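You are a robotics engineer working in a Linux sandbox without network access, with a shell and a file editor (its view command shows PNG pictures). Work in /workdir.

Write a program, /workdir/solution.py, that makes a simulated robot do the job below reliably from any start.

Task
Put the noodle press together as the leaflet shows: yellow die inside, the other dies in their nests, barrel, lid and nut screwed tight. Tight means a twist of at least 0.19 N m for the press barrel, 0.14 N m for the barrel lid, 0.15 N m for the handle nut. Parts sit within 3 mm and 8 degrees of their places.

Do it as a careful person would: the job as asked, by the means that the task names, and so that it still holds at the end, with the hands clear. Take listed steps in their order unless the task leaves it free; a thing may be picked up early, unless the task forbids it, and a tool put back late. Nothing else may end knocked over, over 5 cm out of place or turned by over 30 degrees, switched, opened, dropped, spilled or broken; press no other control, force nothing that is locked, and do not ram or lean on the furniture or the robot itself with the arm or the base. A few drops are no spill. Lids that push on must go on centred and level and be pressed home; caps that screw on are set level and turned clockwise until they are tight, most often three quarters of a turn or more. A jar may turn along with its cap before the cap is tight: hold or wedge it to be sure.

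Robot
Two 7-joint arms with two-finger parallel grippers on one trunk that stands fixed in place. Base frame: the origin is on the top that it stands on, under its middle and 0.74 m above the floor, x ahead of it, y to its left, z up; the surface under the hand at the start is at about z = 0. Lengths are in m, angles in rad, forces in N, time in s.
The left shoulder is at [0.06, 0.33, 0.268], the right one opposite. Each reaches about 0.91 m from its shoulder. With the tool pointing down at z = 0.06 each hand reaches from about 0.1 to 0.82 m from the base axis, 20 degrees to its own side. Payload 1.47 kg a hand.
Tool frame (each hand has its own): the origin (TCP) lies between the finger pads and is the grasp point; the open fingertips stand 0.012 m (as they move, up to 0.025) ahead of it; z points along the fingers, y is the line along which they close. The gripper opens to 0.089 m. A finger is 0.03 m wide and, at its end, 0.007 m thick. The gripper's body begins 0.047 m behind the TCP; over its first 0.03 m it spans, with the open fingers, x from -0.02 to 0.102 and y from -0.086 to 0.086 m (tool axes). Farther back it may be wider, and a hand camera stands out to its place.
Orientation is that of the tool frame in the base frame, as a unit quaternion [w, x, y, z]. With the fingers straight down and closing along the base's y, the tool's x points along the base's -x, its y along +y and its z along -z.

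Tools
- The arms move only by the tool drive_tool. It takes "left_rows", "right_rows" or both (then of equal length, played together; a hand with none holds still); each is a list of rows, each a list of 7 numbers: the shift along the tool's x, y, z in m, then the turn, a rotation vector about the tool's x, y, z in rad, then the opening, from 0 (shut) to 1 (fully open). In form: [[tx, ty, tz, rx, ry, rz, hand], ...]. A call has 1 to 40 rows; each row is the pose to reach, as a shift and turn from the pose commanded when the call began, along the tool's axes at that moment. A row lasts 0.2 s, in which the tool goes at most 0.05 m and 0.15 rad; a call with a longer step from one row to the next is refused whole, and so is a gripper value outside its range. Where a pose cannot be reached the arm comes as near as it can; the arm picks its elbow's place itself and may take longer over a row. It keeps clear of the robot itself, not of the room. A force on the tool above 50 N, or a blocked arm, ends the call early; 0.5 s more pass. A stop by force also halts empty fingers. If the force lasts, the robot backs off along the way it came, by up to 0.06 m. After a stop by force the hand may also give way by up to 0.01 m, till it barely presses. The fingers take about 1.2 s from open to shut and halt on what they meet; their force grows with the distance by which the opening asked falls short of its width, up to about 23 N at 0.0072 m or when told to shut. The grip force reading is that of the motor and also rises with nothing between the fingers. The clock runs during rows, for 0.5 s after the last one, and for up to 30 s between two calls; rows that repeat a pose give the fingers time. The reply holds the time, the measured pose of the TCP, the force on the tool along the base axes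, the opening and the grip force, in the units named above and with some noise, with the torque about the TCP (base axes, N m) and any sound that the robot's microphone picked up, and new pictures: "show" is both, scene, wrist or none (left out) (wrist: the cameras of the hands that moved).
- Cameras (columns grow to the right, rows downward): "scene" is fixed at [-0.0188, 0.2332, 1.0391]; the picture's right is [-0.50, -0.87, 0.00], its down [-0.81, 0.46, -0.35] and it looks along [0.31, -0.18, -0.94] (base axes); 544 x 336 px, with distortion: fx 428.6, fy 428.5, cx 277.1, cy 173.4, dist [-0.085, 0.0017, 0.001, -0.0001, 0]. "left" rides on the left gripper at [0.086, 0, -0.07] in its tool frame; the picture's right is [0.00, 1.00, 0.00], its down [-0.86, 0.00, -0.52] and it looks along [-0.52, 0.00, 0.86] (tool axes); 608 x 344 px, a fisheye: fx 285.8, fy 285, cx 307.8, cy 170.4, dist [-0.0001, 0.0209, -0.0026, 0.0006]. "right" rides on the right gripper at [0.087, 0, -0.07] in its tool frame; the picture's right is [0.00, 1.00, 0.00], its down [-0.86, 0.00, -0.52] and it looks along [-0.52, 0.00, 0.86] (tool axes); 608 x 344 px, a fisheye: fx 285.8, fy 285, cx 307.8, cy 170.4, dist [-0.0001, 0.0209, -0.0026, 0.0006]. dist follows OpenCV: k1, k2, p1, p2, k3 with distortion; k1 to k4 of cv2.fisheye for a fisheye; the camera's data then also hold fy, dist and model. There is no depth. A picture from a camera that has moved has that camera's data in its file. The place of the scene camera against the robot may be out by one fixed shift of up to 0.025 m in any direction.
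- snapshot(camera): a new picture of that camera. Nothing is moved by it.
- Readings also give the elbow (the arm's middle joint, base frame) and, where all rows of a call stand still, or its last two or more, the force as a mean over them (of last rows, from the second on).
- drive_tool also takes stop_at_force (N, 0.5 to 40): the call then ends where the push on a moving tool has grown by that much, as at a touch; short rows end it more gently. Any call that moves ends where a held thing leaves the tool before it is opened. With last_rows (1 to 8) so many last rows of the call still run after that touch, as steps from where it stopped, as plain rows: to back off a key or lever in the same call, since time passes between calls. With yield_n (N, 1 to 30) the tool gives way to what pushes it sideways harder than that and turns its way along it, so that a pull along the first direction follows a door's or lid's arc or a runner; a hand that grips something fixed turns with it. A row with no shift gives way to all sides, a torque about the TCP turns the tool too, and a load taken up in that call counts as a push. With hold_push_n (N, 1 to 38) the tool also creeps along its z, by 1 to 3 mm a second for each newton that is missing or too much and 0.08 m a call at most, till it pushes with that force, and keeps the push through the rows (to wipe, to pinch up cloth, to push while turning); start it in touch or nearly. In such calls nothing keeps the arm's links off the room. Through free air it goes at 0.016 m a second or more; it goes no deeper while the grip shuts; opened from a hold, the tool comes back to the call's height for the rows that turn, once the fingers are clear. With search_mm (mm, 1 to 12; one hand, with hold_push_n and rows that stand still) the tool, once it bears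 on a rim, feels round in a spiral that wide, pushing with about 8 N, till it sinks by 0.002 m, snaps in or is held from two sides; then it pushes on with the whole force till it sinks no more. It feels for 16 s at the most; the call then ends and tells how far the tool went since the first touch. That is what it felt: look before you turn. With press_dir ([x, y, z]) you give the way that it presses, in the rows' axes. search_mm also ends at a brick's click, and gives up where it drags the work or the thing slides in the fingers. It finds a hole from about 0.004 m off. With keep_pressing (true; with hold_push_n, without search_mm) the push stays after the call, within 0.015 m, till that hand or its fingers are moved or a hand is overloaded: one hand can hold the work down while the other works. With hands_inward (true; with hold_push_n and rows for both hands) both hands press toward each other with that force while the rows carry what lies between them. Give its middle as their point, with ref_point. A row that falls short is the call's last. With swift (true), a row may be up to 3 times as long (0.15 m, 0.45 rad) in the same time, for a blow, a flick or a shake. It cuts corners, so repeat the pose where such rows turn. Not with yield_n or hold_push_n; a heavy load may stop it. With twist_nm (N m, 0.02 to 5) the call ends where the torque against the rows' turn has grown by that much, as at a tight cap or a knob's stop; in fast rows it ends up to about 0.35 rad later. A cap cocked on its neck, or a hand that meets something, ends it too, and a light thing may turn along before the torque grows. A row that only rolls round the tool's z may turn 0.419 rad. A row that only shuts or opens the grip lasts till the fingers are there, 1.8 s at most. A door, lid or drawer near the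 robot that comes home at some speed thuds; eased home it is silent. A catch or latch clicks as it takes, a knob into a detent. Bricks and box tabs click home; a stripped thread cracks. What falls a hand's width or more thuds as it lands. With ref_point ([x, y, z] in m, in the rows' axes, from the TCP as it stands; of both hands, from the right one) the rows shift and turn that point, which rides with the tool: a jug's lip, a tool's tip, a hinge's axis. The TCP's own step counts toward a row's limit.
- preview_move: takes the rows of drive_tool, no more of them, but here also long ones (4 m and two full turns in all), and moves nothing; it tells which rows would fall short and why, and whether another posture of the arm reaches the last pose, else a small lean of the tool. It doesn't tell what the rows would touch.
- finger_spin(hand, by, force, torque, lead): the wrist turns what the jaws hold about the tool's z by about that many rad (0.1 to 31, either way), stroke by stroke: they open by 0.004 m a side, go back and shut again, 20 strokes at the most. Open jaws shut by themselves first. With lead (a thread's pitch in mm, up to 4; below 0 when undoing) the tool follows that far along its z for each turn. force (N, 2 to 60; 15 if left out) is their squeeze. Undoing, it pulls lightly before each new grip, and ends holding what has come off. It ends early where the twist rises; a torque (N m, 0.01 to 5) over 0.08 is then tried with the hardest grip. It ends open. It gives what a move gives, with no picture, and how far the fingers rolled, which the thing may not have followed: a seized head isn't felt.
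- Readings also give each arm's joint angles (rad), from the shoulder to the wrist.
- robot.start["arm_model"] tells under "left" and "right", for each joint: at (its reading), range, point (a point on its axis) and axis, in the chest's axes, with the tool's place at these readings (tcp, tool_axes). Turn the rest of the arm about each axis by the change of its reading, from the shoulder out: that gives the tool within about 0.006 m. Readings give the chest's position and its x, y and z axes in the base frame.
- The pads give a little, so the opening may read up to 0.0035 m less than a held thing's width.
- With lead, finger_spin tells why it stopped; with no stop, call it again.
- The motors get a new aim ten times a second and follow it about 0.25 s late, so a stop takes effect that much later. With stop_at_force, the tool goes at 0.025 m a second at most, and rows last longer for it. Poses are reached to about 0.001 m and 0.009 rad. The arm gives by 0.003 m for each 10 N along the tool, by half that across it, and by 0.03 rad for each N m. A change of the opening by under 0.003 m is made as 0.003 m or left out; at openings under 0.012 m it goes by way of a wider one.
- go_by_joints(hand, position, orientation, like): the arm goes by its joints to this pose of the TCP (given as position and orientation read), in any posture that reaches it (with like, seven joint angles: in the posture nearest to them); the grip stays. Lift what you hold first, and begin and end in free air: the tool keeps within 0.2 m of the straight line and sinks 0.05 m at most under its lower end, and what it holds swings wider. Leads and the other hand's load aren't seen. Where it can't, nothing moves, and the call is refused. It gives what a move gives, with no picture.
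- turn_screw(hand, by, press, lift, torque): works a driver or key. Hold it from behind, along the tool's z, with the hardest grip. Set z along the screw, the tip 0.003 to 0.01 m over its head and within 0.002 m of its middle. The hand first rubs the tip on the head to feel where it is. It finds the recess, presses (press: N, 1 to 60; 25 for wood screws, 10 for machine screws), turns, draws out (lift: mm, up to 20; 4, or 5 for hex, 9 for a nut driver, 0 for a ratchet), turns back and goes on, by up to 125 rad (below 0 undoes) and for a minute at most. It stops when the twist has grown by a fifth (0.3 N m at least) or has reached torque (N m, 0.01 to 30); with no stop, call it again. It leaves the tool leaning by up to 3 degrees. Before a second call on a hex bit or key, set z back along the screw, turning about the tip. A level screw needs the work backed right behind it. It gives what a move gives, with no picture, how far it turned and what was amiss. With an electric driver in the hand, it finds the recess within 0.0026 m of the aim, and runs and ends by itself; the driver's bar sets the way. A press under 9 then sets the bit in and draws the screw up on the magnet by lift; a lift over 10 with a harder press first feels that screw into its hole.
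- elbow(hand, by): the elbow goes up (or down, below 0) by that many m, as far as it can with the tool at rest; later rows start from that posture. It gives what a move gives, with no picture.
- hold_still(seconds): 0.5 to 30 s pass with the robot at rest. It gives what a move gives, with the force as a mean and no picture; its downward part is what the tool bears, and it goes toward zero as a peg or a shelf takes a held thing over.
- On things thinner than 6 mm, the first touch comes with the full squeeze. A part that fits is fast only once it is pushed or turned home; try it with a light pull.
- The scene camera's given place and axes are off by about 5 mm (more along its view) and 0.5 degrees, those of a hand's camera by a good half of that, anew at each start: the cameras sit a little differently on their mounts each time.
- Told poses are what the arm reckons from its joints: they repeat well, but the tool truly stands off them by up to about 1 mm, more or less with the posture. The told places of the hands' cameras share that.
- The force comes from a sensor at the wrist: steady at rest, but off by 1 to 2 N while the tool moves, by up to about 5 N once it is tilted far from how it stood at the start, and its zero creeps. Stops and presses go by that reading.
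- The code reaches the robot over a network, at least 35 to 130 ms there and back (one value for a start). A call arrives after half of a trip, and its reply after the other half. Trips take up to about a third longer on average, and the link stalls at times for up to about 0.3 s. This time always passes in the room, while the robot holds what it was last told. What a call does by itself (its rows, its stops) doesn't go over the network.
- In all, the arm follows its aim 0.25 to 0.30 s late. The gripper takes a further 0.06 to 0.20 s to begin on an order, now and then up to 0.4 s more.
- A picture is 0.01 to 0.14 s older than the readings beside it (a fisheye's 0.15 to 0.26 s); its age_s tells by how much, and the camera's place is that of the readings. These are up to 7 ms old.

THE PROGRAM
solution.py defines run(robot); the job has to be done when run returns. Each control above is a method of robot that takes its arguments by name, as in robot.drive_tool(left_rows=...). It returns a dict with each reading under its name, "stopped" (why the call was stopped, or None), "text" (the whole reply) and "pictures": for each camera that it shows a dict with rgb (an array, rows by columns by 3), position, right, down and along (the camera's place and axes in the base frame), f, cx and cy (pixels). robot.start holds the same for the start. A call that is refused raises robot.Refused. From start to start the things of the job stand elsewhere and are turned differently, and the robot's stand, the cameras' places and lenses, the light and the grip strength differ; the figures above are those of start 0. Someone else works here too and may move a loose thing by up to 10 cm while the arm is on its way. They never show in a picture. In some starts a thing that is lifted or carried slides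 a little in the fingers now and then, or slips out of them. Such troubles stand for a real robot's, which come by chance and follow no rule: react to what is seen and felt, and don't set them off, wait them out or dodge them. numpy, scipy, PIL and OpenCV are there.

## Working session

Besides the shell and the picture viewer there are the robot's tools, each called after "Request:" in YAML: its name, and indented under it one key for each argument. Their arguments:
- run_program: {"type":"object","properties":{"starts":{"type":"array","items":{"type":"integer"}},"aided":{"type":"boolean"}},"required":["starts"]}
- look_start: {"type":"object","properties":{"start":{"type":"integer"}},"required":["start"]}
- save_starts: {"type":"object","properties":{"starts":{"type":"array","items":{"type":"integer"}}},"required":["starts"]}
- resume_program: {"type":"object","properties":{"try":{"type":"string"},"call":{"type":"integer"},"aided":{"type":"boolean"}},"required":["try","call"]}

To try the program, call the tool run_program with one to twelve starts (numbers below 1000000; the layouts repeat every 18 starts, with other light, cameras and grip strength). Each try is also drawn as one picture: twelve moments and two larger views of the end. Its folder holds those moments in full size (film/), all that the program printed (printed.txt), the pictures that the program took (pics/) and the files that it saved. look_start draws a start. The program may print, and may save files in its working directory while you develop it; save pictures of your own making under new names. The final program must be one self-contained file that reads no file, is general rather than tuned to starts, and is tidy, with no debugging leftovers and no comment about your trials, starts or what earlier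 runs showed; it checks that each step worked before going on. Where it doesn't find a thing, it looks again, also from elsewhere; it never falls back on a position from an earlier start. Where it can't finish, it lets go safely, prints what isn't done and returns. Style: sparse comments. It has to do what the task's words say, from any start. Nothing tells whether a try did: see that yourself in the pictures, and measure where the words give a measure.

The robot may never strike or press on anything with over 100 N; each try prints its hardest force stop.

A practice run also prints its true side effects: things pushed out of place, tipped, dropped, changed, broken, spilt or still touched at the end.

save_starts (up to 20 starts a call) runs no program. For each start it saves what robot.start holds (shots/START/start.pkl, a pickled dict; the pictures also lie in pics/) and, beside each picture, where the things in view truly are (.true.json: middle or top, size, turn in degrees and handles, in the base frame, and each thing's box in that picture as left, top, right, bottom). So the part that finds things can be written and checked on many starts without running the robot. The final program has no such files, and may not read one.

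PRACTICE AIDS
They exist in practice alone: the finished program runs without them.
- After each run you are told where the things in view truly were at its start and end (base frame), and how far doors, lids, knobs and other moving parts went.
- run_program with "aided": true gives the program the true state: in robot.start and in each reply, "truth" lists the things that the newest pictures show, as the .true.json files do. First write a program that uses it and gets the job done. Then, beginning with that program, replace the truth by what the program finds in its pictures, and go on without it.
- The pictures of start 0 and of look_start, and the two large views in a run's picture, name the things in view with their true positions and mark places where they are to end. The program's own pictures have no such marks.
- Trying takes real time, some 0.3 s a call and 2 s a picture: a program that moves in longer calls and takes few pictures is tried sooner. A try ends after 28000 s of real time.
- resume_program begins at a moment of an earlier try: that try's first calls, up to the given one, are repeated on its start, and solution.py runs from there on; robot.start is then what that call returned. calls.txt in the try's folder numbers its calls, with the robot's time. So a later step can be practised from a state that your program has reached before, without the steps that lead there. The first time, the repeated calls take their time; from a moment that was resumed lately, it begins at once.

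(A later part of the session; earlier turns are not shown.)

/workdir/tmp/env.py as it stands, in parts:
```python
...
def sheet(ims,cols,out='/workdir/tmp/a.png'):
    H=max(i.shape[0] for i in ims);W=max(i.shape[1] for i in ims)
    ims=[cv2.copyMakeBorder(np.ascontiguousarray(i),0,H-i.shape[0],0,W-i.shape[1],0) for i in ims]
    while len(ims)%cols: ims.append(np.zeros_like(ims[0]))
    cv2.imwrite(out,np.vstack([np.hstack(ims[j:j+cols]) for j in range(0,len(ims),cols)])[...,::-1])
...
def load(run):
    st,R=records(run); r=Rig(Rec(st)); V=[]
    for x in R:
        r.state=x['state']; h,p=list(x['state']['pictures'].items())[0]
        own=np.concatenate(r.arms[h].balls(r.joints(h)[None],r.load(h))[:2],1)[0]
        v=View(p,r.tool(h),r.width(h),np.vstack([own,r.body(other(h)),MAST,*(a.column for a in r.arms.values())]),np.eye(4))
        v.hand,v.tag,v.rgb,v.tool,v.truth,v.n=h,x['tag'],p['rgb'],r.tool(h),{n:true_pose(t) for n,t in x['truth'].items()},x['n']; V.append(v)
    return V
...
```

```bash
cd /workdir && cat src/d_rig.py src/z_dev.py
```

```text
# ---------------------------------------------------------------- moving

class Slipped(Trouble):
    """What the hand held has left it."""


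TRAVEL_ROOM, SELF_ROOM = 0.018, 0.028


class Spot:
    """A pose for one hand, with the posture at `back` from it, from where a straight move leads there."""

    def __init__(self, hand, goal, back, posture, cost, index):
        self.hand, self.goal, self.back, self.posture, self.cost, self.index = hand, goal, back, posture, cost, index


class Rig:
    """The robot, what is known of the things round it, and collision-free moves among them."""

    def __init__(self, robot):
        self.robot, self.state = robot, robot.start
        chest = np.array(self.state["chest position"])
        self.arms = {hand: Arm(self.state["arm_model"][hand], chest) for hand in HANDS}
        self.parked = {hand: arm.postures(downward((0.13, 1.95 * arm.base[1], 0.38), 7 * arm.base[1])[None])[0][0]
                       for hand, arm in self.arms.items()}
        self.aim = {hand: self.tool(hand) for hand in HANDS}
        self.opening = {hand: self.width(hand) for hand in HANDS}
        self.held = {hand: None for hand in HANDS}
        self.things, self.walls = {}, []
        self.wariness = SELF_ROOM

    def tool(self, hand):
        T = pose(*self.state[hand + "_position"])
        T[:3, :3] = Rotation.from_quat(np.roll(self.state[hand + "_orientation"], -1)).as_matrix()
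        return T

    def joints(self, hand):
        return np.array(self.state[hand + "_joint angles"])

    def width(self, hand):
        return min(self.state[hand + "_grip_width"], MAX_WIDTH)

    def solids(self, ignore=()):
        return [s for name, T in self.things.items() if name not in ignore for s in placed(SHAPES[name], T)]

    def load(self, hand):
        return load_of(self.width(hand), *self.held[hand] or ())

    def body(self, hand, q=None, load=None):
        q = self.joints(hand) if q is None else q
        return np.concatenate(self.arms[hand].balls(q[None], self.load(hand) if load is None else load), 1)[0]

    def clearance(self, hand, q, load, solids, others):
        """The least room between this arm and the table, the solids, the other spheres and itself."""
        upper, fore, end = self.arms[hand].balls(q, load)
        balls = np.concatenate([upper, fore, end], 1)
        gap = (np.minimum(distance(solids + self.walls, balls[..., :3]), balls[..., 2] + 0.002) - balls[..., 3]).min(1)
        moving = balls[:, upper.shape[1]:]
        own = np.min([ball_gap(end, upper), ball_gap(end[:, 5:], fore[:, :-2]), ball_gap(moving, self.arms[hand].column),
                      ball_gap(moving, self.arms[other(hand)].column), ball_gap(balls, others), ball_gap(balls, MAST) + 0.02], 0)
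        return np.minimum(gap, 2 * (own - self.wariness))

    def spots(self, hand, goals, back, load, ignore=(), costs=0.0, others=None, spin=False):
        """The goals that this hand can reach along -back with nothing in the way, the best first."""
        arm, goals = self.arms[hand], np.array(goals)
        backs = np.broadcast_to(back, (len(goals), 3))
        others = self.body(other(hand), self.parked[other(hand)]) if others is None else others
        solids = self.solids(ignore)
        tries = 5 + min(300 // len(goals), 80)
        q, there = arm.postures(goals, tries)
        index = np.repeat(np.arange(len(goals)), tries)
        room = slack = np.full(len(q), np.inf)
        for share in np.linspace(0, 1, 4):
            keep = there & (room > 0) & (np.minimum(slack, arm.slack(q)) > 0.1)
            q, index, room, slack = q[keep], index[keep], room[keep], slack[keep]
            if not len(q):
                return []
            q, there = arm.follow(shifted(goals[index], share * backs[index]), q, 6)
            slack = np.minimum(slack, arm.slack(q))
            for roll in turns(8 if spin and share == 0 else 1):
                rolled = q + np.r_[np.zeros(6), roll]
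                room = np.minimum(room, self.clearance(hand, rolled, load, solids, others))
        cost = (np.broadcast_to(costs, len(goals))[index] + 3 * np.exp(-room / 0.004) + 2 * np.exp(-slack / 0.2)
                + 0.15 * (q[:, 2] ** 2 + q[:, 4] ** 2) + 0.5 * np.maximum(1.2 - q[:, 3], 0))
        return [Spot(hand, goals[index[k]], backs[index[k]], q[k], cost[k], index[k])
                for k in np.argsort(cost) if there[k] and room[k] > 0 and slack[k] > 0.1]

    def route(self, hand, goal):
        """Postures from here to the goal posture, with free straight joint moves between them."""
        arm, load, others = self.arms[hand], self.load(hand), self.body(other(hand))
        solids = self.solids()
        ends = np.array([self.joints(hand), goal])
        tools = arm.forward(ends)[0]
        end_room = self.clearance(hand, ends, load, solids, others)

        def free(q):
            away = norm(arm.forward(q)[0][:, None, :3, 3] - tools[:, :3, 3])
            needed = np.minimum((end_room + 0.3 * away).min(1), TRAVEL_ROOM) - 0.002
            return self.clearance(hand, q, load, solids, others) > needed

        nodes, q = [ends], ends
        for height in np.arange(0.05, 0.36, 0.05):
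            q, there = arm.follow(raised(tools, height), q, 8)
            nodes.append(q[there & (arm.slack(q) > 0.06)])
        nodes = np.vstack(nodes)
        for count in (0, 40, 150):
            if count:
                points = arm.random.uniform((0.1, -0.35, 0.2), (0.5, 0.35, 0.5), (count, 3)) + (0, arm.base[1], 0)
                q, there = arm.postures(np.array([downward(p, 0) for p in points]), 3)
                q[:, 6] = arm.random.uniform(-2.9, 2.9, len(q))
                nodes = np.vstack([nodes, q[there & (arm.slack(q) > 0.06)]])
            nodes = np.vstack([ends, nodes[2:][free(nodes[2:])] if len(nodes) > 2 else nodes[2:]])
            length = norm((nodes[:, None] - nodes) * (1, 1, 0.7, 0.7, 0.5, 0.5, 0.2)) + 0.1
            checked = set()
            for _ in range(120):
                before = dijkstra(length, indices=0, return_predecessors=True)[1]
                if before[1] < 0:
                    break
                path = [1]
                while path[0]:
                    path.insert(0, before[path[0]])
                for a, b in set(zip(path, path[1:])) - checked:
                    steps = int(np.abs((nodes[a] - nodes[b]) * (1, 1, 1, 1, 0.6, 0.6, 0.3)).max() / 0.03) + 2
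                    if not free(np.linspace(nodes[a], nodes[b], steps)).all():
                        length[a, b] = length[b, a] = np.inf
                        break
                    checked.add((a, b))
                else:
                    return nodes[path]
        raise Trouble(f"no free way for the {hand} arm")

    def call(self, method, **arguments):
        self.state = getattr(self.robot, method)(**arguments)
        for hand in HANDS:
            if self.held[hand] and self.width(hand) < self.opening[hand] + 0.002:
                name, self.held[hand] = self.held[hand][0], None
                self.aim[hand] = self.tool(hand)
                raise Slipped(f"the {name} slipped out")
        return self.state["stopped"]

    def travel(self, hand, goal):
        """Go to a posture through free air, in legs short enough to stay on the planned way."""
        path = self.route(hand, goal)
        for a, b in zip(path, path[1:]):
            legs = int(np.ceil(np.abs((a - b) * (1, 1, 1, 1, 0.7, 0.7, 0.2)).max() / 0.7 - 0.01))
            for q in np.linspace(a, b, legs + 1)[1:]:
                stopped = self.leg(hand, q)
                if stopped or np.abs(self.joints(hand) - q).max() > 0.4:
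                    raise Trouble(f"the {hand} arm left its way ({stopped})")

    def leg(self, hand, q):
        way = self.arms[hand].forward(np.linspace(self.joints(hand), q, 41)[1:])[0]
        quaternion = np.roll(Rotation.from_matrix(way[-1, :3, :3]).as_quat(), 1)
        try:
            stopped = self.call("go_by_joints", hand=hand, position=way[-1, :3, 3].tolist(),
                                orientation=quaternion.tolist(), like=q.tolist())
        except self.robot.Refused:
            # Joint moves keep wider of the robot than rows do.
            for part in (way[:20], way[20:]):
                stopped = self.drive(hand, [to_vector(T) for T in inverse(self.aim[hand]) @ part])
                if stopped:
                    break
            return stopped
        self.aim[hand] = self.tool(hand) if stopped else way[-1]
        return stopped

    def drive(self, hand, steps, **options):
        """Play (shift, turn) steps, given from the commanded pose."""
        rows = [[*map(float, step), self.opening[hand] / MAX_WIDTH] for step in steps]
        self.aim[hand] = self.aim[hand] @ from_vector(steps[-1])
        stopped = self.call("drive_tool", **{hand + "_rows": rows}, **options)
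        if stopped or set(options) - {"stop_at_force", "twist_nm"}:
            self.aim[hand] = self.tool(hand)
        return stopped

    def line(self, hand, goal, step=0.03, touch=None):
        """Go straight to the goal; with `touch` (N), tell whether a touch ended the move."""
        move = to_vector(inverse(self.aim[hand]) @ goal)
        count = min(int(max(norm(move[:3]) / step, norm(move[3:]) / 0.12)) + 1, 40)
        options = {"stop_at_force": touch} if touch else {}
        stopped = self.drive(hand, np.linspace(0, 1, count + 1)[1:, None] * move, **options)
        miss = to_vector(inverse(self.tool(hand)) @ goal)
        if not (stopped and touch) and (stopped or norm(miss[:3]) > 0.004 or norm(miss[3:]) > 0.04):
            raise Trouble(f"the {hand} hand fell short ({stopped})")
        return bool(stopped)

    def jaws(self, hand, width):
        self.opening[hand] = float(np.clip(width, 0, MAX_WIDTH))
        self.drive(hand, np.zeros((1, 6)))
        return self.width(hand)

    def go(self, spot):
        self.travel(spot.hand, spot.posture)
        self.line(spot.hand, shifted(spot.goal, spot.back))

    def park(self, hand):
        if np.abs(self.joints(hand) - self.parked[hand])[:6].max() > 0.4:
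            self.travel(hand, self.parked[hand])


def other(hand):
    return HANDS[hand == "left"]


def load_of(width, name=None, grip=None):
    """Spheres of a hand and of the thing that it holds at the pose `grip`."""
    return np.vstack([hand_balls(width)] + ([balls_of(placed(SHAPES[name], grip))] if name else []))


import pickle, time, traceback
LOG=open('log.txt','w')
def log(*a): print(*a,file=LOG,flush=True)
np.set_printoptions(precision=4,suppress=True,linewidth=200)
NAMES={'press stand':'stand','thin noodle die':'yellow die','flat noodle die':'green die','thick noodle die':'orange die','wide noodle die':'blue die','die holder':'holder','barrel gasket':'gasket','press plunger':'plunger','buffer ring':'buffer ring','press handle':'handle','press barrel':'barrel','barrel lid':'lid','handle nut':'nut','leaflet':'leaflet','wooden rest':'rest'}
def true_pose(t):
    n=NAMES[t['name']]; a=np.radians(t['yaw']); x,y,z=t['centre']
    if n=='barrel' and t['foot_top_z'][1]-t['foot_top_z'][0]<0.07: return pose(x,y,z,a,PI/2)@pose(z=-0.04)
    return pose(x,y,t['foot_top_z'][0],a)
class Spy:
    def __init__(s,robot):
        s.r=robot; s.Refused=robot.Refused; s.start=robot.start; s.n=0; s.truth={}; s.tag=''; s.f=open('views.pkl','wb'); s.note(s.start)
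        pickle.dump({k:v for k,v in s.start.items() if k!='pictures'},s.f)
    def note(s,r):
        for t in r.get('truth') or []:
            if t['name'] in NAMES: s.truth[NAMES[t['name']]]=t
    def __getattr__(s,m):
        def f(**kw):
            s.n+=1; h=kw.get('hand') or ('left' if 'left_rows' in kw else 'right')
            try: r=getattr(s.r,m)(**kw)
            except s.Refused as e: log(f'#{s.n} {m} REFUSED {e}'); raise
            s.note(r)
            if h+'_position' in r:
                o={k:v for k,v in kw.items() if k not in('hand','position','orientation','like','left_rows','right_rows')}
                dq=f" dq={np.abs(np.array(kw['like'])-r[h+'_joint angles']).max():.3f}" if 'like' in kw else ''
                snd=[l for l in r['text'].split('\n') if l.startswith(('sound','fingers rolled','heard'))or 'thud' in l or 'crack' in l or 'felt' in l or 'first touch' in l]
                log(f"#{s.n} {m[:5]} {h[0]} t={r['t']} p={r[h+'_position']} F={r[h+'_ft_force']} w={r[h+'_grip_width']} g={r[h+'_grasp_force']}{dq} {o or ''} {r['stopped'] or ''} {snd or ''}")
            if r.get('pictures'):
                pickle.dump(dict(n=s.n,tag=s.tag,state={k:v for k,v in r.items() if k not in('text','truth')},truth=dict(s.truth),seen=[NAMES.get(t['name']) for t in r.get('truth') or []]),s.f); s.f.flush()
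            return r
        return f
```

```bash
cd /workdir && cat gather.py tmp/env.py; cat layouts.py; ls runs tmp
```

```text
def look(r,h,tag):
    r.robot.tag=tag; r.drive(h,np.zeros((1,6)),show='wrist')
def run(robot):
    spy=Spy(robot); r=Rig(spy)
    r.walls=[box((230,900),1000,(0,275)),box((-100,230),1000,(0,135)),box((660,900),1000,(0,1000))]
    for h in HANDS:
        r.jaws(h,0); r.line(h,raised(r.aim[h],max(0.35-r.aim[h][2,3],0)))
    r.park('right')
    for h in HANDS:
        sg=np.sign(r.arms[h].base[1])
        for x,y,hd,lean in[(0.36,0.66,-90,20),(0.36,0.40,-90,20),(0.36,0.14,-90,20),(0.32,0.16,-10,0),(0.36,0.16,90,20),(0.36,0.46,90,20),(0.38,0.2,180,10)]:
            try:
                sp=r.spots(h,[downward((x,y*sg,0.33),np.radians(hd)*sg,np.radians(lean))],(0,0,0),r.load(h),others=r.body(other(h)))
                if not sp: log('NO SPOT',h,x,y,hd); continue
                r.travel(h,sp[0].posture); look(r,h,'survey')
            except Trouble as e: log('TROUBLE',e)
        r.park(h)
    r.things={n:true_pose(t) for n,t in spy.truth.items()}; log('known',len(r.things))
    L=r.things['leaflet']; r.walls=[box((max(L[0,3]+0.13,0.77 if abs(wrap(yaw_of(L)+PI/2))>0.3 else 0)*1000,1500),1000,(0,1000))]
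    S=r.things['stand']
    for h in HANDS:
        for k,z in enumerate((0.17,0.24,0.17,0.24)):
            G=[downward(S[:3,3]+(0.02*np.cos(a),0.02*np.sin(a),z),a) for a in k*PI/2+np.array([0,0.3,-0.3,0.6,-0.6])]
            sp=r.spots(h,G,(0,0,0),r.load(h),others=r.body(other(h)),costs=np.arange(5)*0.3)
            try:
                if sp: r.travel(h,sp[0].posture); look(r,h,'calib')
                else: log('NO SPOT calib',h,k)
            except Trouble as e: log('TROUBLE',e)
        r.park(h)
    todo=[]
    for n,T in r.things.items():
        if n in('stand','leaflet','rest'): continue
        w={'holder':0.059,'barrel':0.055,'plunger':0.012,'lid':0.059,'buffer ring':0.028,'handle':0.024,'nut':0.026,'gasket':0.004}.get(n,0.051)
        c=carry(T,np.array([[0,0,0.04 if n=='barrel' else 0]]))[0]; z={'plunger':0.095,'holder':0.014,'barrel':0.012,'gasket':0.016}.get(n,0.004)
        hs=turns(16) if n not in('handle','barrel','gasket') else turns(2)+(yaw_of(T)+(n=='gasket')*PI/2 if n!='barrel' else np.arctan2(T[1,2],T[0,2]))
        for lean in([0],[-0.5,0.5]):
            G=[downward((*c[:2],z+0.015*abs(np.sin(l))),a,l)@pose(z=-reach_of_tips(w)) for a in hs for l in lean]
            sp=sorted([s for h in HANDS for s in r.spots(h,G,(0,0,0.07),load_of(w+0.016),ignore=[n,'rest'] if n=='gasket' else [n])],key=lambda s:s.cost)
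            if sp and sp[0].cost<2.5: break
        if sp: todo.append((sp[0].hand,n,w,sp[0]))
        else: log('NO SPOT',n)
    for h,n,w,s in sorted(todo,key=lambda t:t[0]):
        try:
            t0=time.process_time(); r.park(other(h)); r.jaws(h,w+0.016); r.go(s); look(r,h,n); log(n,h,round(s.cost,2),s.posture,round(time.process_time()-t0,1))
            pv=robot.preview_move(**{h+'_rows':[[*(s.goal[:3,:3].T@-s.back).tolist(),0,0,0,r.opening[h]/MAX_WIDTH]]})['text']
            if 'every row' not in pv: log('PREVIEW',n,pv[:300])
        except Trouble as e: log('TROUBLE',n,e)
    for h in HANDS: r.park(h)
import pickle,time,json,glob,sys
sys.path.insert(0,'/workdir')
import os
for f in sorted(glob.glob('/workdir/src/[a-y]_*.py')): exec(compile(open(f).read(),f,'exec'))
np.set_printoptions(precision=3,suppress=True,linewidth=150)
NAMES={'press stand':'stand','thin noodle die':'yellow die','flat noodle die':'green die','thick noodle die':'orange die','wide noodle die':'blue die','die holder':'holder','barrel gasket':'gasket','press plunger':'plunger','buffer ring':'buffer ring','press handle':'handle','press barrel':'barrel','barrel lid':'lid','handle nut':'nut','leaflet':'leaflet','wooden rest':'rest'}
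def true_pose(t):
    n=NAMES[t['name']]; a=np.radians(t['yaw']); x,y,z=t['centre']
    if n=='barrel' and t['foot_top_z'][1]-t['foot_top_z'][0]<0.07: return pose(x,y,z,a,PI/2)@pose(z=-0.04)
    return pose(x,y,t['foot_top_z'][0],a)
class Fake:
    Refused=RuntimeError
    def __init__(s,k): s.start=pickle.load(open(f'/workdir/shots/{k}/start.pkl','rb'))
class Kin:
    """kinematic stand-in for the robot"""
    Refused=RuntimeError
    def __init__(s,k):
        s.start=pickle.load(open(f'/workdir/shots/{k}/start.pkl','rb')); s.s=dict(s.start); s.s['pictures']={}; s.n=0
        s.arms={h:Arm(s.start['arm_model'][h],np.array([0,0,0.268])) for h in HANDS}
    def put(s,h,q):
        T=s.arms[h].forward(np.array([q]))[0][0]; s.s=dict(s.s); s.n+=1
        s.s[h+'_joint angles']=list(q); s.s[h+'_position']=T[:3,3].tolist(); s.s[h+'_orientation']=np.roll(Rotation.from_matrix(T[:3,:3]).as_quat(),1).tolist(); return s.s
    def go_by_joints(s,hand,position,orientation,like): return s.put(hand,like)
    def drive_tool(s,left_rows=None,right_rows=None,**kw):
        h='left' if left_rows else 'right'; a=s.arms[h]; q=np.array([s.s[h+'_joint angles']]); T=a.forward(q)[0][0]
        for r in left_rows or right_rows: q,_=a.follow((T@from_vector(np.array(r[:6])))[None],q)
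        s.s[h+'_grip_width']=r[6]*MAX_WIDTH; return s.put(h,q[0])
def records(run):
    f=open(glob.glob(f'/workdir/runs/{run}*/views.pkl')[0],'rb'); start=pickle.load(f); out=[]
    try:
        while 1: out.append(pickle.load(f))
    except EOFError: pass
    return start,out
def sheet(ims,cols,out='/workdir/tmp/a.png'):
    H=max(i.shape[0] for i in ims);W=max(i.shape[1] for i in ims)
    ims=[cv2.copyMakeBorder(np.ascontiguousarray(i),0,H-i.shape[0],0,W-i.shape[1],0) for i in ims]
    while len(ims)%cols: ims.append(np.zeros_like(ims[0]))
    cv2.imwrite(out,np.vstack([np.hstack(ims[j:j+cols]) for j in range(0,len(ims),cols)])[...,::-1])
class Rec:
    def __init__(s,st): s.start=st
def load(run):
    st,R=records(run); r=Rig(Rec(st)); V=[]
    for x in R:
        r.state=x['state']; h,p=list(x['state']['pictures'].items())[0]
        own=np.concatenate(r.arms[h].balls(r.joints(h)[None],r.load(h))[:2],1)[0]
        v=View(p,r.tool(h),r.width(h),np.vstack([own,r.body(other(h)),MAST,*(a.column for a in r.arms.values())]),np.eye(4))
        v.hand,v.tag,v.rgb,v.tool,v.truth,v.n=h,x['tag'],p['rgb'],r.tool(h),{n:true_pose(t) for n,t in x['truth'].items()},x['n']; V.append(v)
    return V
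def draw(v,solids,k=2,crop=True,blockers=(),gamma=0.8,pad=25,mask=False):
    im=(255*np.clip(v.rgb/np.percentile(v.rgb,99),0,1)**gamma).astype(np.uint8)
    if mask: im[v.open==0]//=2; im[v.open==0,2]+=100
    im=cv2.resize(im,None,fx=k,fy=k,interpolation=cv2.INTER_CUBIC if k>1 else cv2.INTER_AREA); U=[]
    for s in solids:
        P,uv,n,_=trace(v,s,blockers); U.append(uv)
        for p in (uv+0.5)*k-0.5: cv2.circle(im,tuple(np.round(p*16).astype(int).tolist()),8 if k<3 else 14,(0,255,0),-1,cv2.LINE_AA,4)
    U=np.vstack(U) if U else []
    if crop and len(U):
        a=np.maximum((U.min(0)-pad)*k,0).astype(int); b=((U.max(0)+pad)*k).astype(int); im=im[a[1]:b[1],a[0]:b[0]]
    return im[::-1,::-1]
import json,glob,numpy as np,cv2
def truth(s):
    T={}
    for f in glob.glob(f'shots/{s}/pics/*.true.json'):
        d=json.load(open(f)); d=d['things'] if isinstance(d,dict) and 'things' in d else d
        for t in d: T[t['name']]=t
    return T
if __name__=='__main__':
    ims=[]
    col={'thin':(0,220,255),'flat':(0,200,0),'thick':(0,130,255),'wide':(255,80,0)}
    for s in range(18):
        T=truth(s); S=260; im=np.full((int(1.05*S),int(1.45*S),3),255,np.uint8)
        P=lambda x,y:(int((0.725-y)*S),int((0.85-x)*S))
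        for b in((0.06,0.33),(0.06,-0.33)): cv2.circle(im,P(*b),int(0.063*S),(150,150,150),-1)
        cv2.circle(im,P(0,0),int(0.045*S),(60,60,60),-1)
        for n,t in T.items():
            x,y=t['centre'][:2]; a=np.radians(t['yaw']); u=np.array([np.cos(a),np.sin(a)]); v=np.array([-u[1],u[0]]); c=np.array([x,y])
            def box(l,w,k,th=1): cv2.polylines(im,[np.array([P(*(c+i*l/2*u+j*w/2*v)) for i,j in((1,1),(1,-1),(-1,-1),(-1,1))])],True,k,th)
            if n=='leaflet': box(0.42,0.19,(0,0,0))
            elif n=='press stand': box(0.204,0.17,(0,0,200),2); cv2.circle(im,P(*(c+0.037*v)),int(0.04*S),(90,90,90),1)
            elif n=='press handle': box(0.12,0.024,(30,90,150),2)
            elif n=='press barrel': box(0.08,0.054,(90,90,90),2)
            elif n=='wooden rest': box(0.07,0.07,(30,90,150))
            else:
                r=t['size'][1]/2 if n!='die holder' else 0.03
                cv2.circle(im,P(x,y),int(min(r,0.03)*S),col.get(n.split()[0],(0,0,0)),2)
                if n.split()[0] not in col: cv2.putText(im,n.split()[1][0],P(x,y-0.03),0,0.4,(200,0,200),1)
        cv2.putText(im,f'{s} ({len(T)})',(3,14),0,0.5,(0,0,0),1); cv2.rectangle(im,(0,0),im.shape[1::-1],0,1); ims.append(im)
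    ims+= [np.zeros_like(im)]*2
    cv2.imwrite('tmp/a.png',np.vstack([np.hstack(ims[j:j+4]) for j in range(0,20,4)]))
runs:
002_start3
003_start3
004_start3
005_start13
006_start13
007_start13
008_start13
009_start13
010_start13
011_start13
012_start13
013_start13
014_start13
015_start13
016_start13
017_start3
018_start3
019_start3
020_start10
020_start18
020_start2
020_start21
021_start13

tmp:
a.png
b.png
env.py
rect.py
sc0.png
sc1.png
sc2.png
t1.py
t2.py
t3.py
w0.png
w1.png
```

```bash
cd /workdir; cat tmp/t2.py; cat tmp/t3.py; cat gather2.py | head -30; cat shots/0/pics/000_scene.true.json | head -c 3000
```

```text
exec(open('tmp/env.py').read())
from layouts import truth
for s,n in [(0,'buffer ring'),(2,'plunger'),(3,'plunger'),(5,'holder'),(10,'holder'),(16,'holder'),(17,'nut')]:
    r=Rig(Fake(s)); r.things={NAMES[n]:true_pose(t) for n,t in truth(s).items()}; T=r.things[n]
    w={'holder':0.059,'barrel':0.055,'plunger':0.012,'lid':0.059,'buffer ring':0.028,'handle':0.024,'nut':0.026}.get(n,0.051)
    c=T[:3,3]; z={'plunger':0.095,'holder':0.014,'barrel':0.012}.get(n,0.004)
    for lean in np.radians([0,-15,15,-30,30]):
        G=[downward((*c[:2],z+0.015*abs(np.sin(lean))),h,lean)@pose(z=-reach_of_tips(w)) for h in turns(16)+yaw_of(T)]
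        res=[r.spots(h,G,(0,0,0.07),load_of(w+0.016),ignore=[n]) for h in HANDS]
        print(s,n,round(np.degrees(lean)),[(round(x[0].cost,1),len({p.index for p in x}),x[0].posture.round(1).tolist()) if x else None for x in res])
exec(open('tmp/env.py').read())
V=load('020_start21'); ims=[]
for h in HANDS:
    vs=[v for v in V if v.hand==h and v.tag=='calib']; T=V[13].truth['stand']; t=time.time()
    T2,s,m=fit(SHAPES['stand'],T,vs,(0.01,0.01,0.0005,0.002,0.002,0.05),reaches=(8,5,3,2,1.5),mount=np.eye(4))
    print(to_vector(T2@inverse(T))*1000,(T2-T)[:3,3]*1000,s,to_vector(m)*1000,time.time()-t,[round(v.floor,3) for v in vs])
    ims+=[draw(v,[placed(SHAPES['stand'],T2)],3,pad=8) for v in vs[:3:2]]
sheet(ims,2)
sheet([draw(V[k],[placed(SHAPES[n],T) for n,T in V[k].truth.items()],1.3,False,mask=True) for k in (4,9,23,26)],2,'tmp/b.png')
def gaps(r,h):
    a=r.arms[h]; up,fo,en=a.balls(r.joints(h)[None],r.load(h)); o=r.arms[other(h)]
    ou,of,oe=o.balls(r.joints(other(h))[None],r.load(other(h)))
    P=dict(fore=fo,wrist=en[:,:5],body=en[:,-13:-3],back=en[:,-3:-2],cam=en[:,-2:],fing=en[:,5:-13])
    Q=dict(ocol=o.column,oup=ou[0],mast=MAST,col=a.column,up=up[0])
    return {f'{k}-{j}':round(float(ball_gap(p,q)[0]),3) for k,p in P.items() for j,q in Q.items() if ball_gap(p,q)[0]<0.07 and (k,j)!=('fore','up')}
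def run(robot):
    spy=Spy(robot); r=Rig(spy)
    r.walls=[box((520,900),1000,(0,275)),box((-100,520),1000,(0,40)),box((760,900),1000,(0,1000))]
    for h in HANDS:
        r.jaws(h,0.067); r.line(h,raised(r.aim[h],max(0.35-r.aim[h][2,3],0)))
    r.things={n:true_pose(t) for n,t in spy.truth.items()}
    r.park('right'); h='left'
    tests=[((0.24,-0.10,0.09),(0.12,-0.26,0.09),hd,l) for hd,l in[(-2,0),(-0.5,0),(1,0),(-2.2,-0.5)]]
    tests+=[((0.28,-0.2,0.09),(0.12,-0.33,0.09),-1.3,0),((0.24,-0.1,0.22),(0.12,-0.26,0.22),1,0)]
    tests+=[((0.22,0.05,z),(0.03,0.03,z),hd,l) for z,hd,l in[(0.08,PI,0),(0.08,PI/2,0),(0.08,PI,-0.5),(0.2,0.5,0)]]
    tests+=[((0.32,0.33,0.09),(0.11,0.33,0.09),hd,l) for hd,l in[(PI,0),(PI/2,0),(PI,-0.5),(0.3,0.5)]]
    for a,b,hd,l in tests:
        try:
            sp=r.spots(h,[downward(a,hd,l)],(0,0,0),r.load(h),others=r.body('right'))
            if not sp: log('NO SPOT',a,hd); continue
            r.go(sp[0]); q0=r.joints(h)
            mv=to_vector(inverse(r.aim[h])@downward(b,hd,l))
            log('PV',robot.preview_move(left_rows=[[*(mv*k/10).tolist(),0.75] for k in range(1,11)])['text'][:260])
            try: r.line(h,downward(b,hd,l),step=0.015)
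            except Trouble: pass
            log('AT',hd,l,r.tool(h)[:3,3],r.joints(h),round(np.degrees(np.arccos(-r.tool(h)[2,2]))),gaps(r,h))
            try: r.line(h,downward(a,hd,l))
            except Trouble: pass
        except Trouble as e: log('TROUBLE',e)
{"time_s": 0.0, "things": [{"name": "press stand", "centre": [0.276, 0.064, 0.04], "size": [0.204, 0.17, 0.079], "yaw": -133.0, "tilt": 0, "foot_top_z": [0.0, 0.079], "box": [227, 155, 320, 235]}, {"name": "thin noodle die", "centre": [0.057, 0.157, 0.005], "size": [0.051, 0.051, 0.009], "yaw": 178.0, "tilt": 0, "foot_top_z": [0.0, 0.009], "box": [275, 279, 297, 301]}, {"name": "flat noodle die", "centre": [0.369, 0.261, 0.005], "size": [0.051, 0.051, 0.009], "yaw": 116.0, "tilt": 0, "foot_top_z": [0.0, 0.009], "box": [178, 190, 199, 210]}, {"name": "thick noodle die", "centre": [0.282, 0.278, 0.005], "size": [0.051, 0.051, 0.009], "yaw": -124.0, "tilt": 0, "foot_top_z": [0.0, 0.009], "box": [186, 222, 208, 243]}, {"name": "wide noodle die", "centre": [0.234, 0.434, 0.005], "size": [0.051, 0.051, 0.009], "yaw": 2.0, "tilt": 0, "foot_top_z": [0.0, 0.009], "box": [137, 270, 158, 293]}, {"name": "die holder", "centre": [0.479, 0.348, 0.015], "size": [0.08, 0.059, 0.03], "yaw": -105.0, "tilt": 0, "foot_top_z": [0.0, 0.03], "box": [123, 167, 155, 191]}, {"name": "barrel gasket", "centre": [0.332, 0.397, 0.017], "size": [0.051, 0.051, 0.005], "yaw": -83.0, "tilt": 0, "foot_top_z": [0.014, 0.019], "box": [133, 227, 154, 249]}, {"name": "press plunger", "centre": [0.219, -0.152, 0.066], "size": [0.044, 0.044, 0.132], "yaw": 110.0, "tilt": 0, "foot_top_z": [0.0, 0.133], "box": [349, 152, 370, 180]}, {"name": "buffer ring", "centre": [0.067, 0.068, 0.006], "size": [0.028, 0.028, 0.012], "yaw": -14.0, "tilt": 0, "foot_top_z":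 [0.0, 0.012], "box": [310, 261, 322, 274]}, {"name": "press handle", "centre": [0.353, -0.167, 0.008], "size": [0.12, 0.024, 0.016], "yaw": 106.0, "tilt": 0, "foot_top_z": [0.0, 0.016], "box": [317, 111, 354, 147]}, {"name": "press barrel", "centre": [0.229, -0.331, 0.028], "size": [0.055, 0.055, 0.08], "yaw": 21.0, "tilt": 90, "foot_top_z": [0.0, 0.055], "box": [396, 118, 433, 152]}, {"name": "barrel lid", "centre": [0.225, -0.446, 0.009], "size": [0.059, 0.059, 0.018], "yaw": 164.0, "tilt": 0, "foot_top_z": [0.0, 0.018], "box": [435, 109, 458, 132]}, {"name": "handle nut", "centre": [0.116, -0.126, 0.009], "size": [0.026, 0.025, 0.017], "yaw": 63.0, "tilt": 0, "foot_top_z": [0.0, 0.017], "box": [367, 205, 378, 217]}, {"name": "leaflet", "centre": [0.538, 0.001, 0.133], "size": [0.42, 0.193, 0.265], "yaw": -93.0, "tilt": 0, "foot_top_z": [0.0, 0.265], "box": [140, 5, 331, 165]}, {"name": "wooden rest", "centre": [0.332, 0.397, 0.007], "size": [0.07, 0.07, 0.014], "yaw": -83.0, "tilt": 0, "foot_top_z": [0.0, 0.014], "box": [126, 219, 165, 259]}]}
```

```bash
cd /workdir && python3 layouts.py && ls start0/pics
```

```text
000_left.json
000_left.png
000_right.json
000_right.png
000_scene.json
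000_scene.png
```

View /workdir/tmp/a.png

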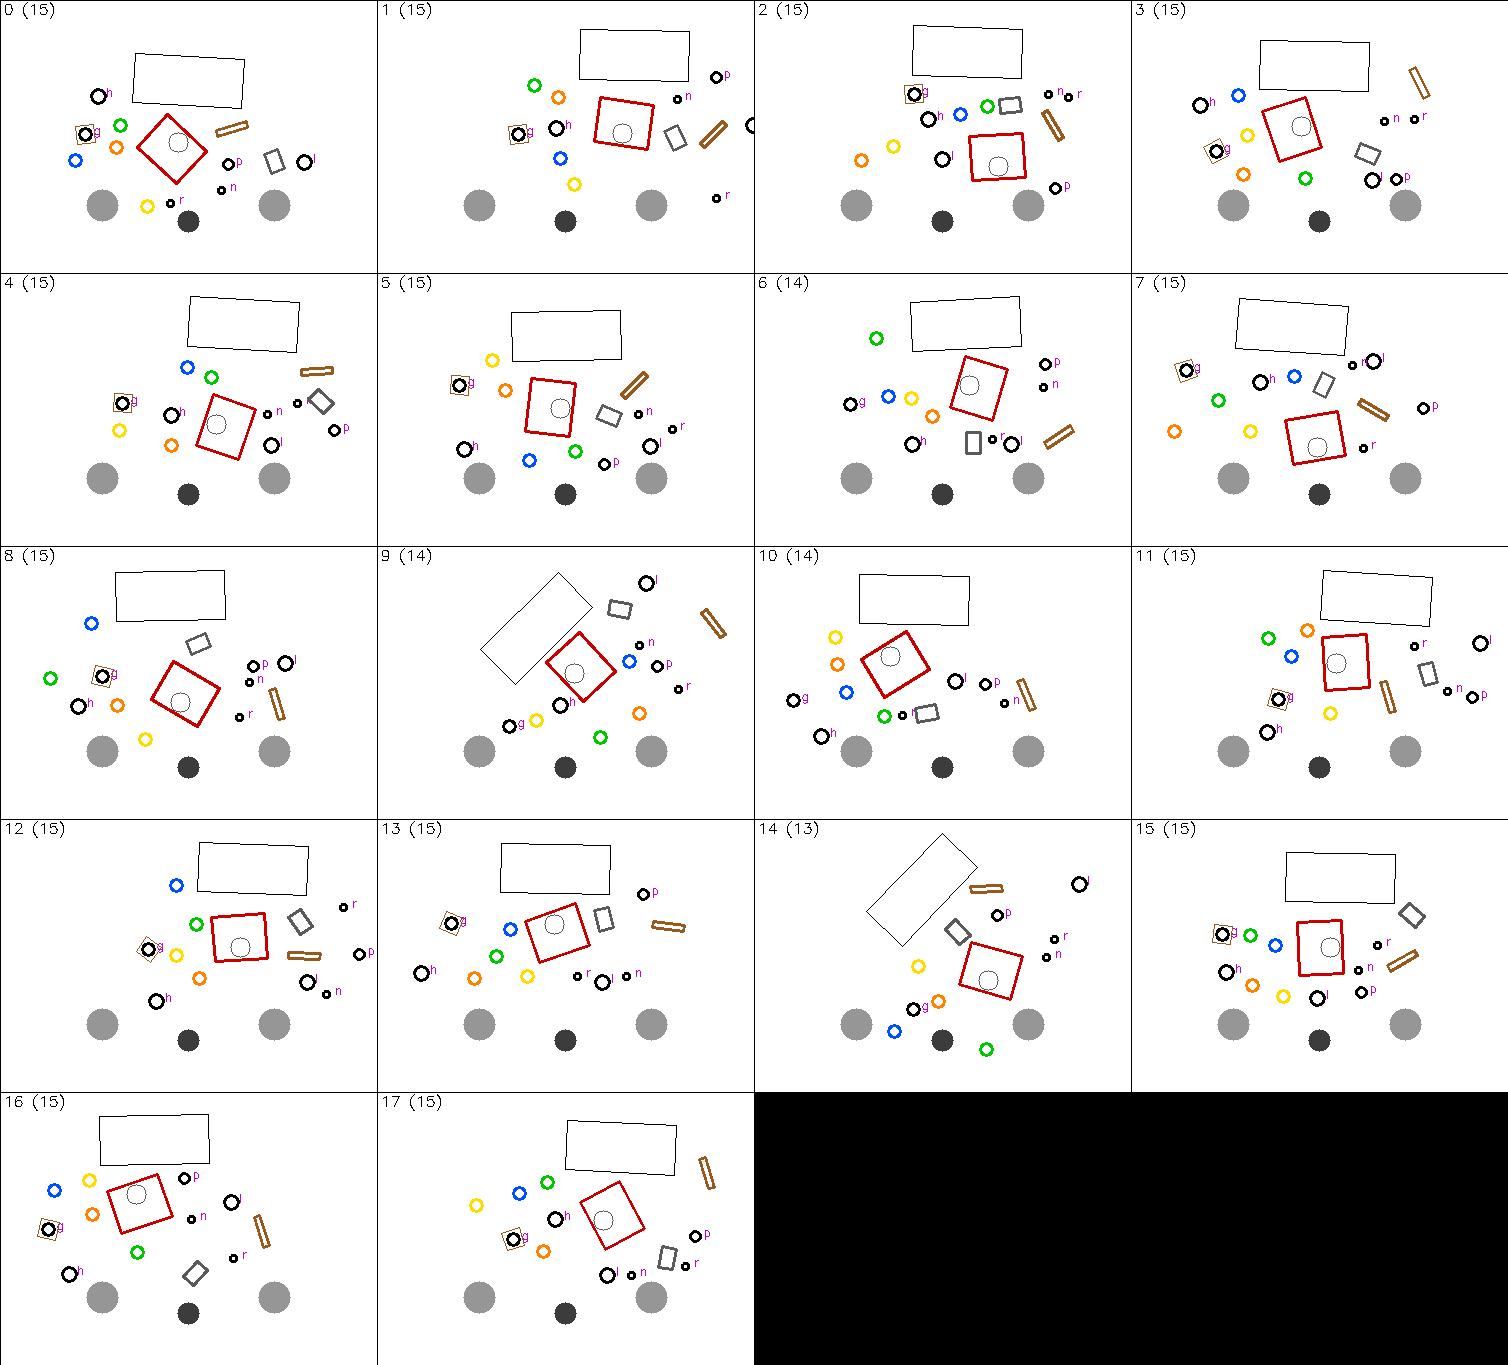

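```bash
cd /workdir && cat > tmp/t4.py <<'E'
exec(open('tmp/env.py').read())
V=load(sys.argv[1])
vs=[v for v in V if v.tag=='survey']
sheet([np.ascontiguousarray(v.rgb[::-1,::-1]) for v in vs][:12],3)
print([ (v.hand[0],round(v.floor,3)) for v in vs])
E
python3 tmp/t4.py 020_start10
```

```text
[('l', np.float32(0.036)), ('l', np.float32(0.043)), ('l', np.float32(0.052)), ('l', np.float32(0.064)), ('l', np.float32(0.049)), ('l', np.float32(0.042)), ('l', np.float32(0.065)), ('r', np.float32(0.04)), ('r', np.float32(0.042)), ('r', np.float32(0.046)), ('r', np.float32(0.057)), ('r', np.float32(0.044)), ('r', np.float32(0.042)), ('r', np.float32(0.06))]
```

View /workdir/tmp/a.png

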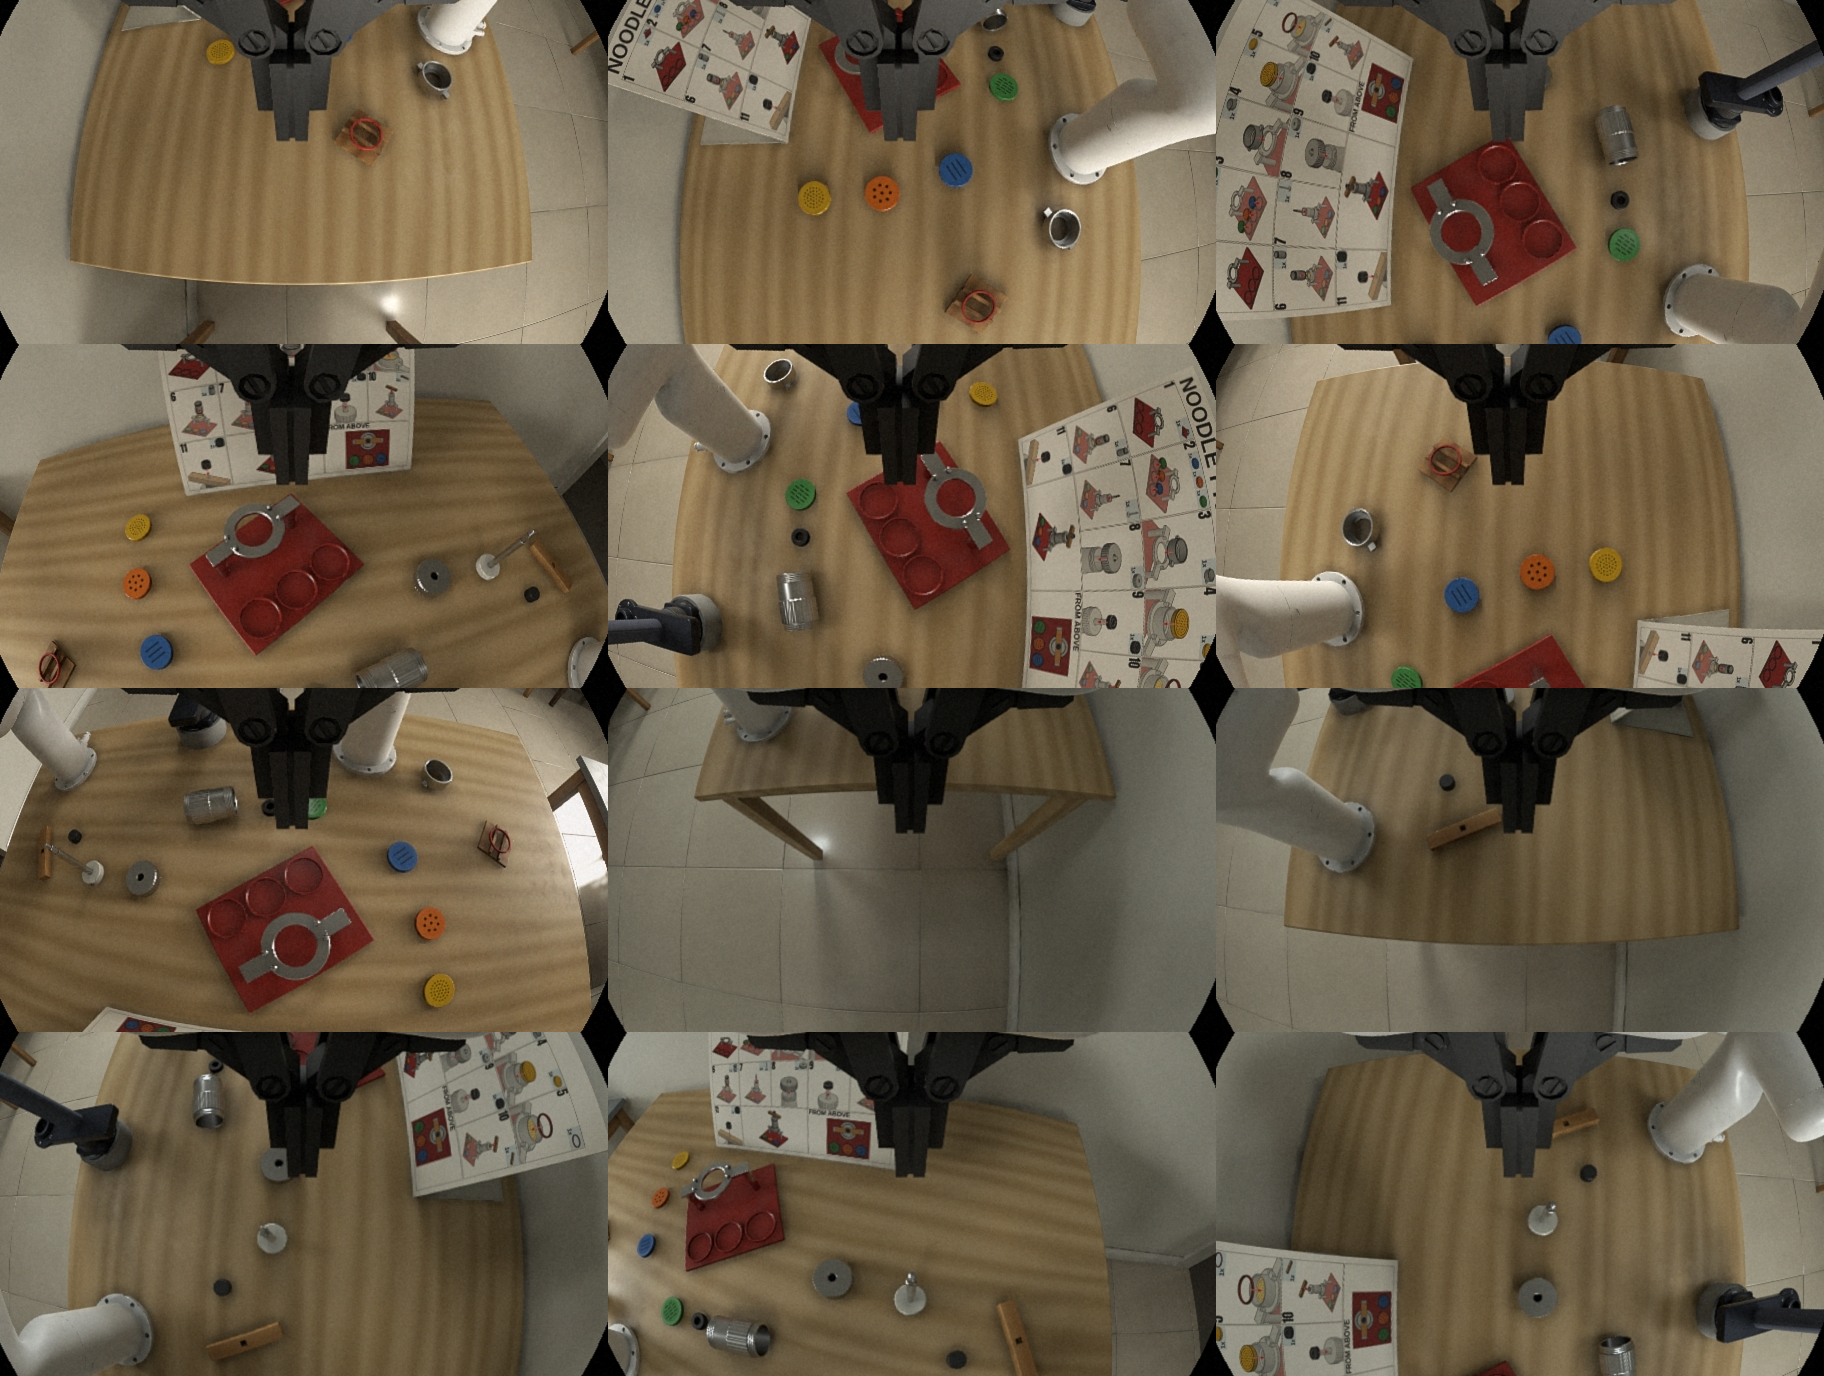

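```bash
cd /workdir && sed -i 's/(0.36,0.66,-90,20),(0.36,0.40,-90,20),(0.36,0.14,-90,20)/(0.36,0.60,-90,20),(0.36,0.36,-90,20),(0.36,0.12,-90,20)/' gather.py && cat src/a_geom.py src/b_arm.py src/d_rig.py src/z_dev.py gather.py > solution.py && python3 -c "import ast;ast.parse(open('solution.py').read())"; df -h /workdir | tail -1; du -sh runs/020_start10
```

```text
/dev/vda        252G  1.9G   80G   3% /
36M	runs/020_start10
```

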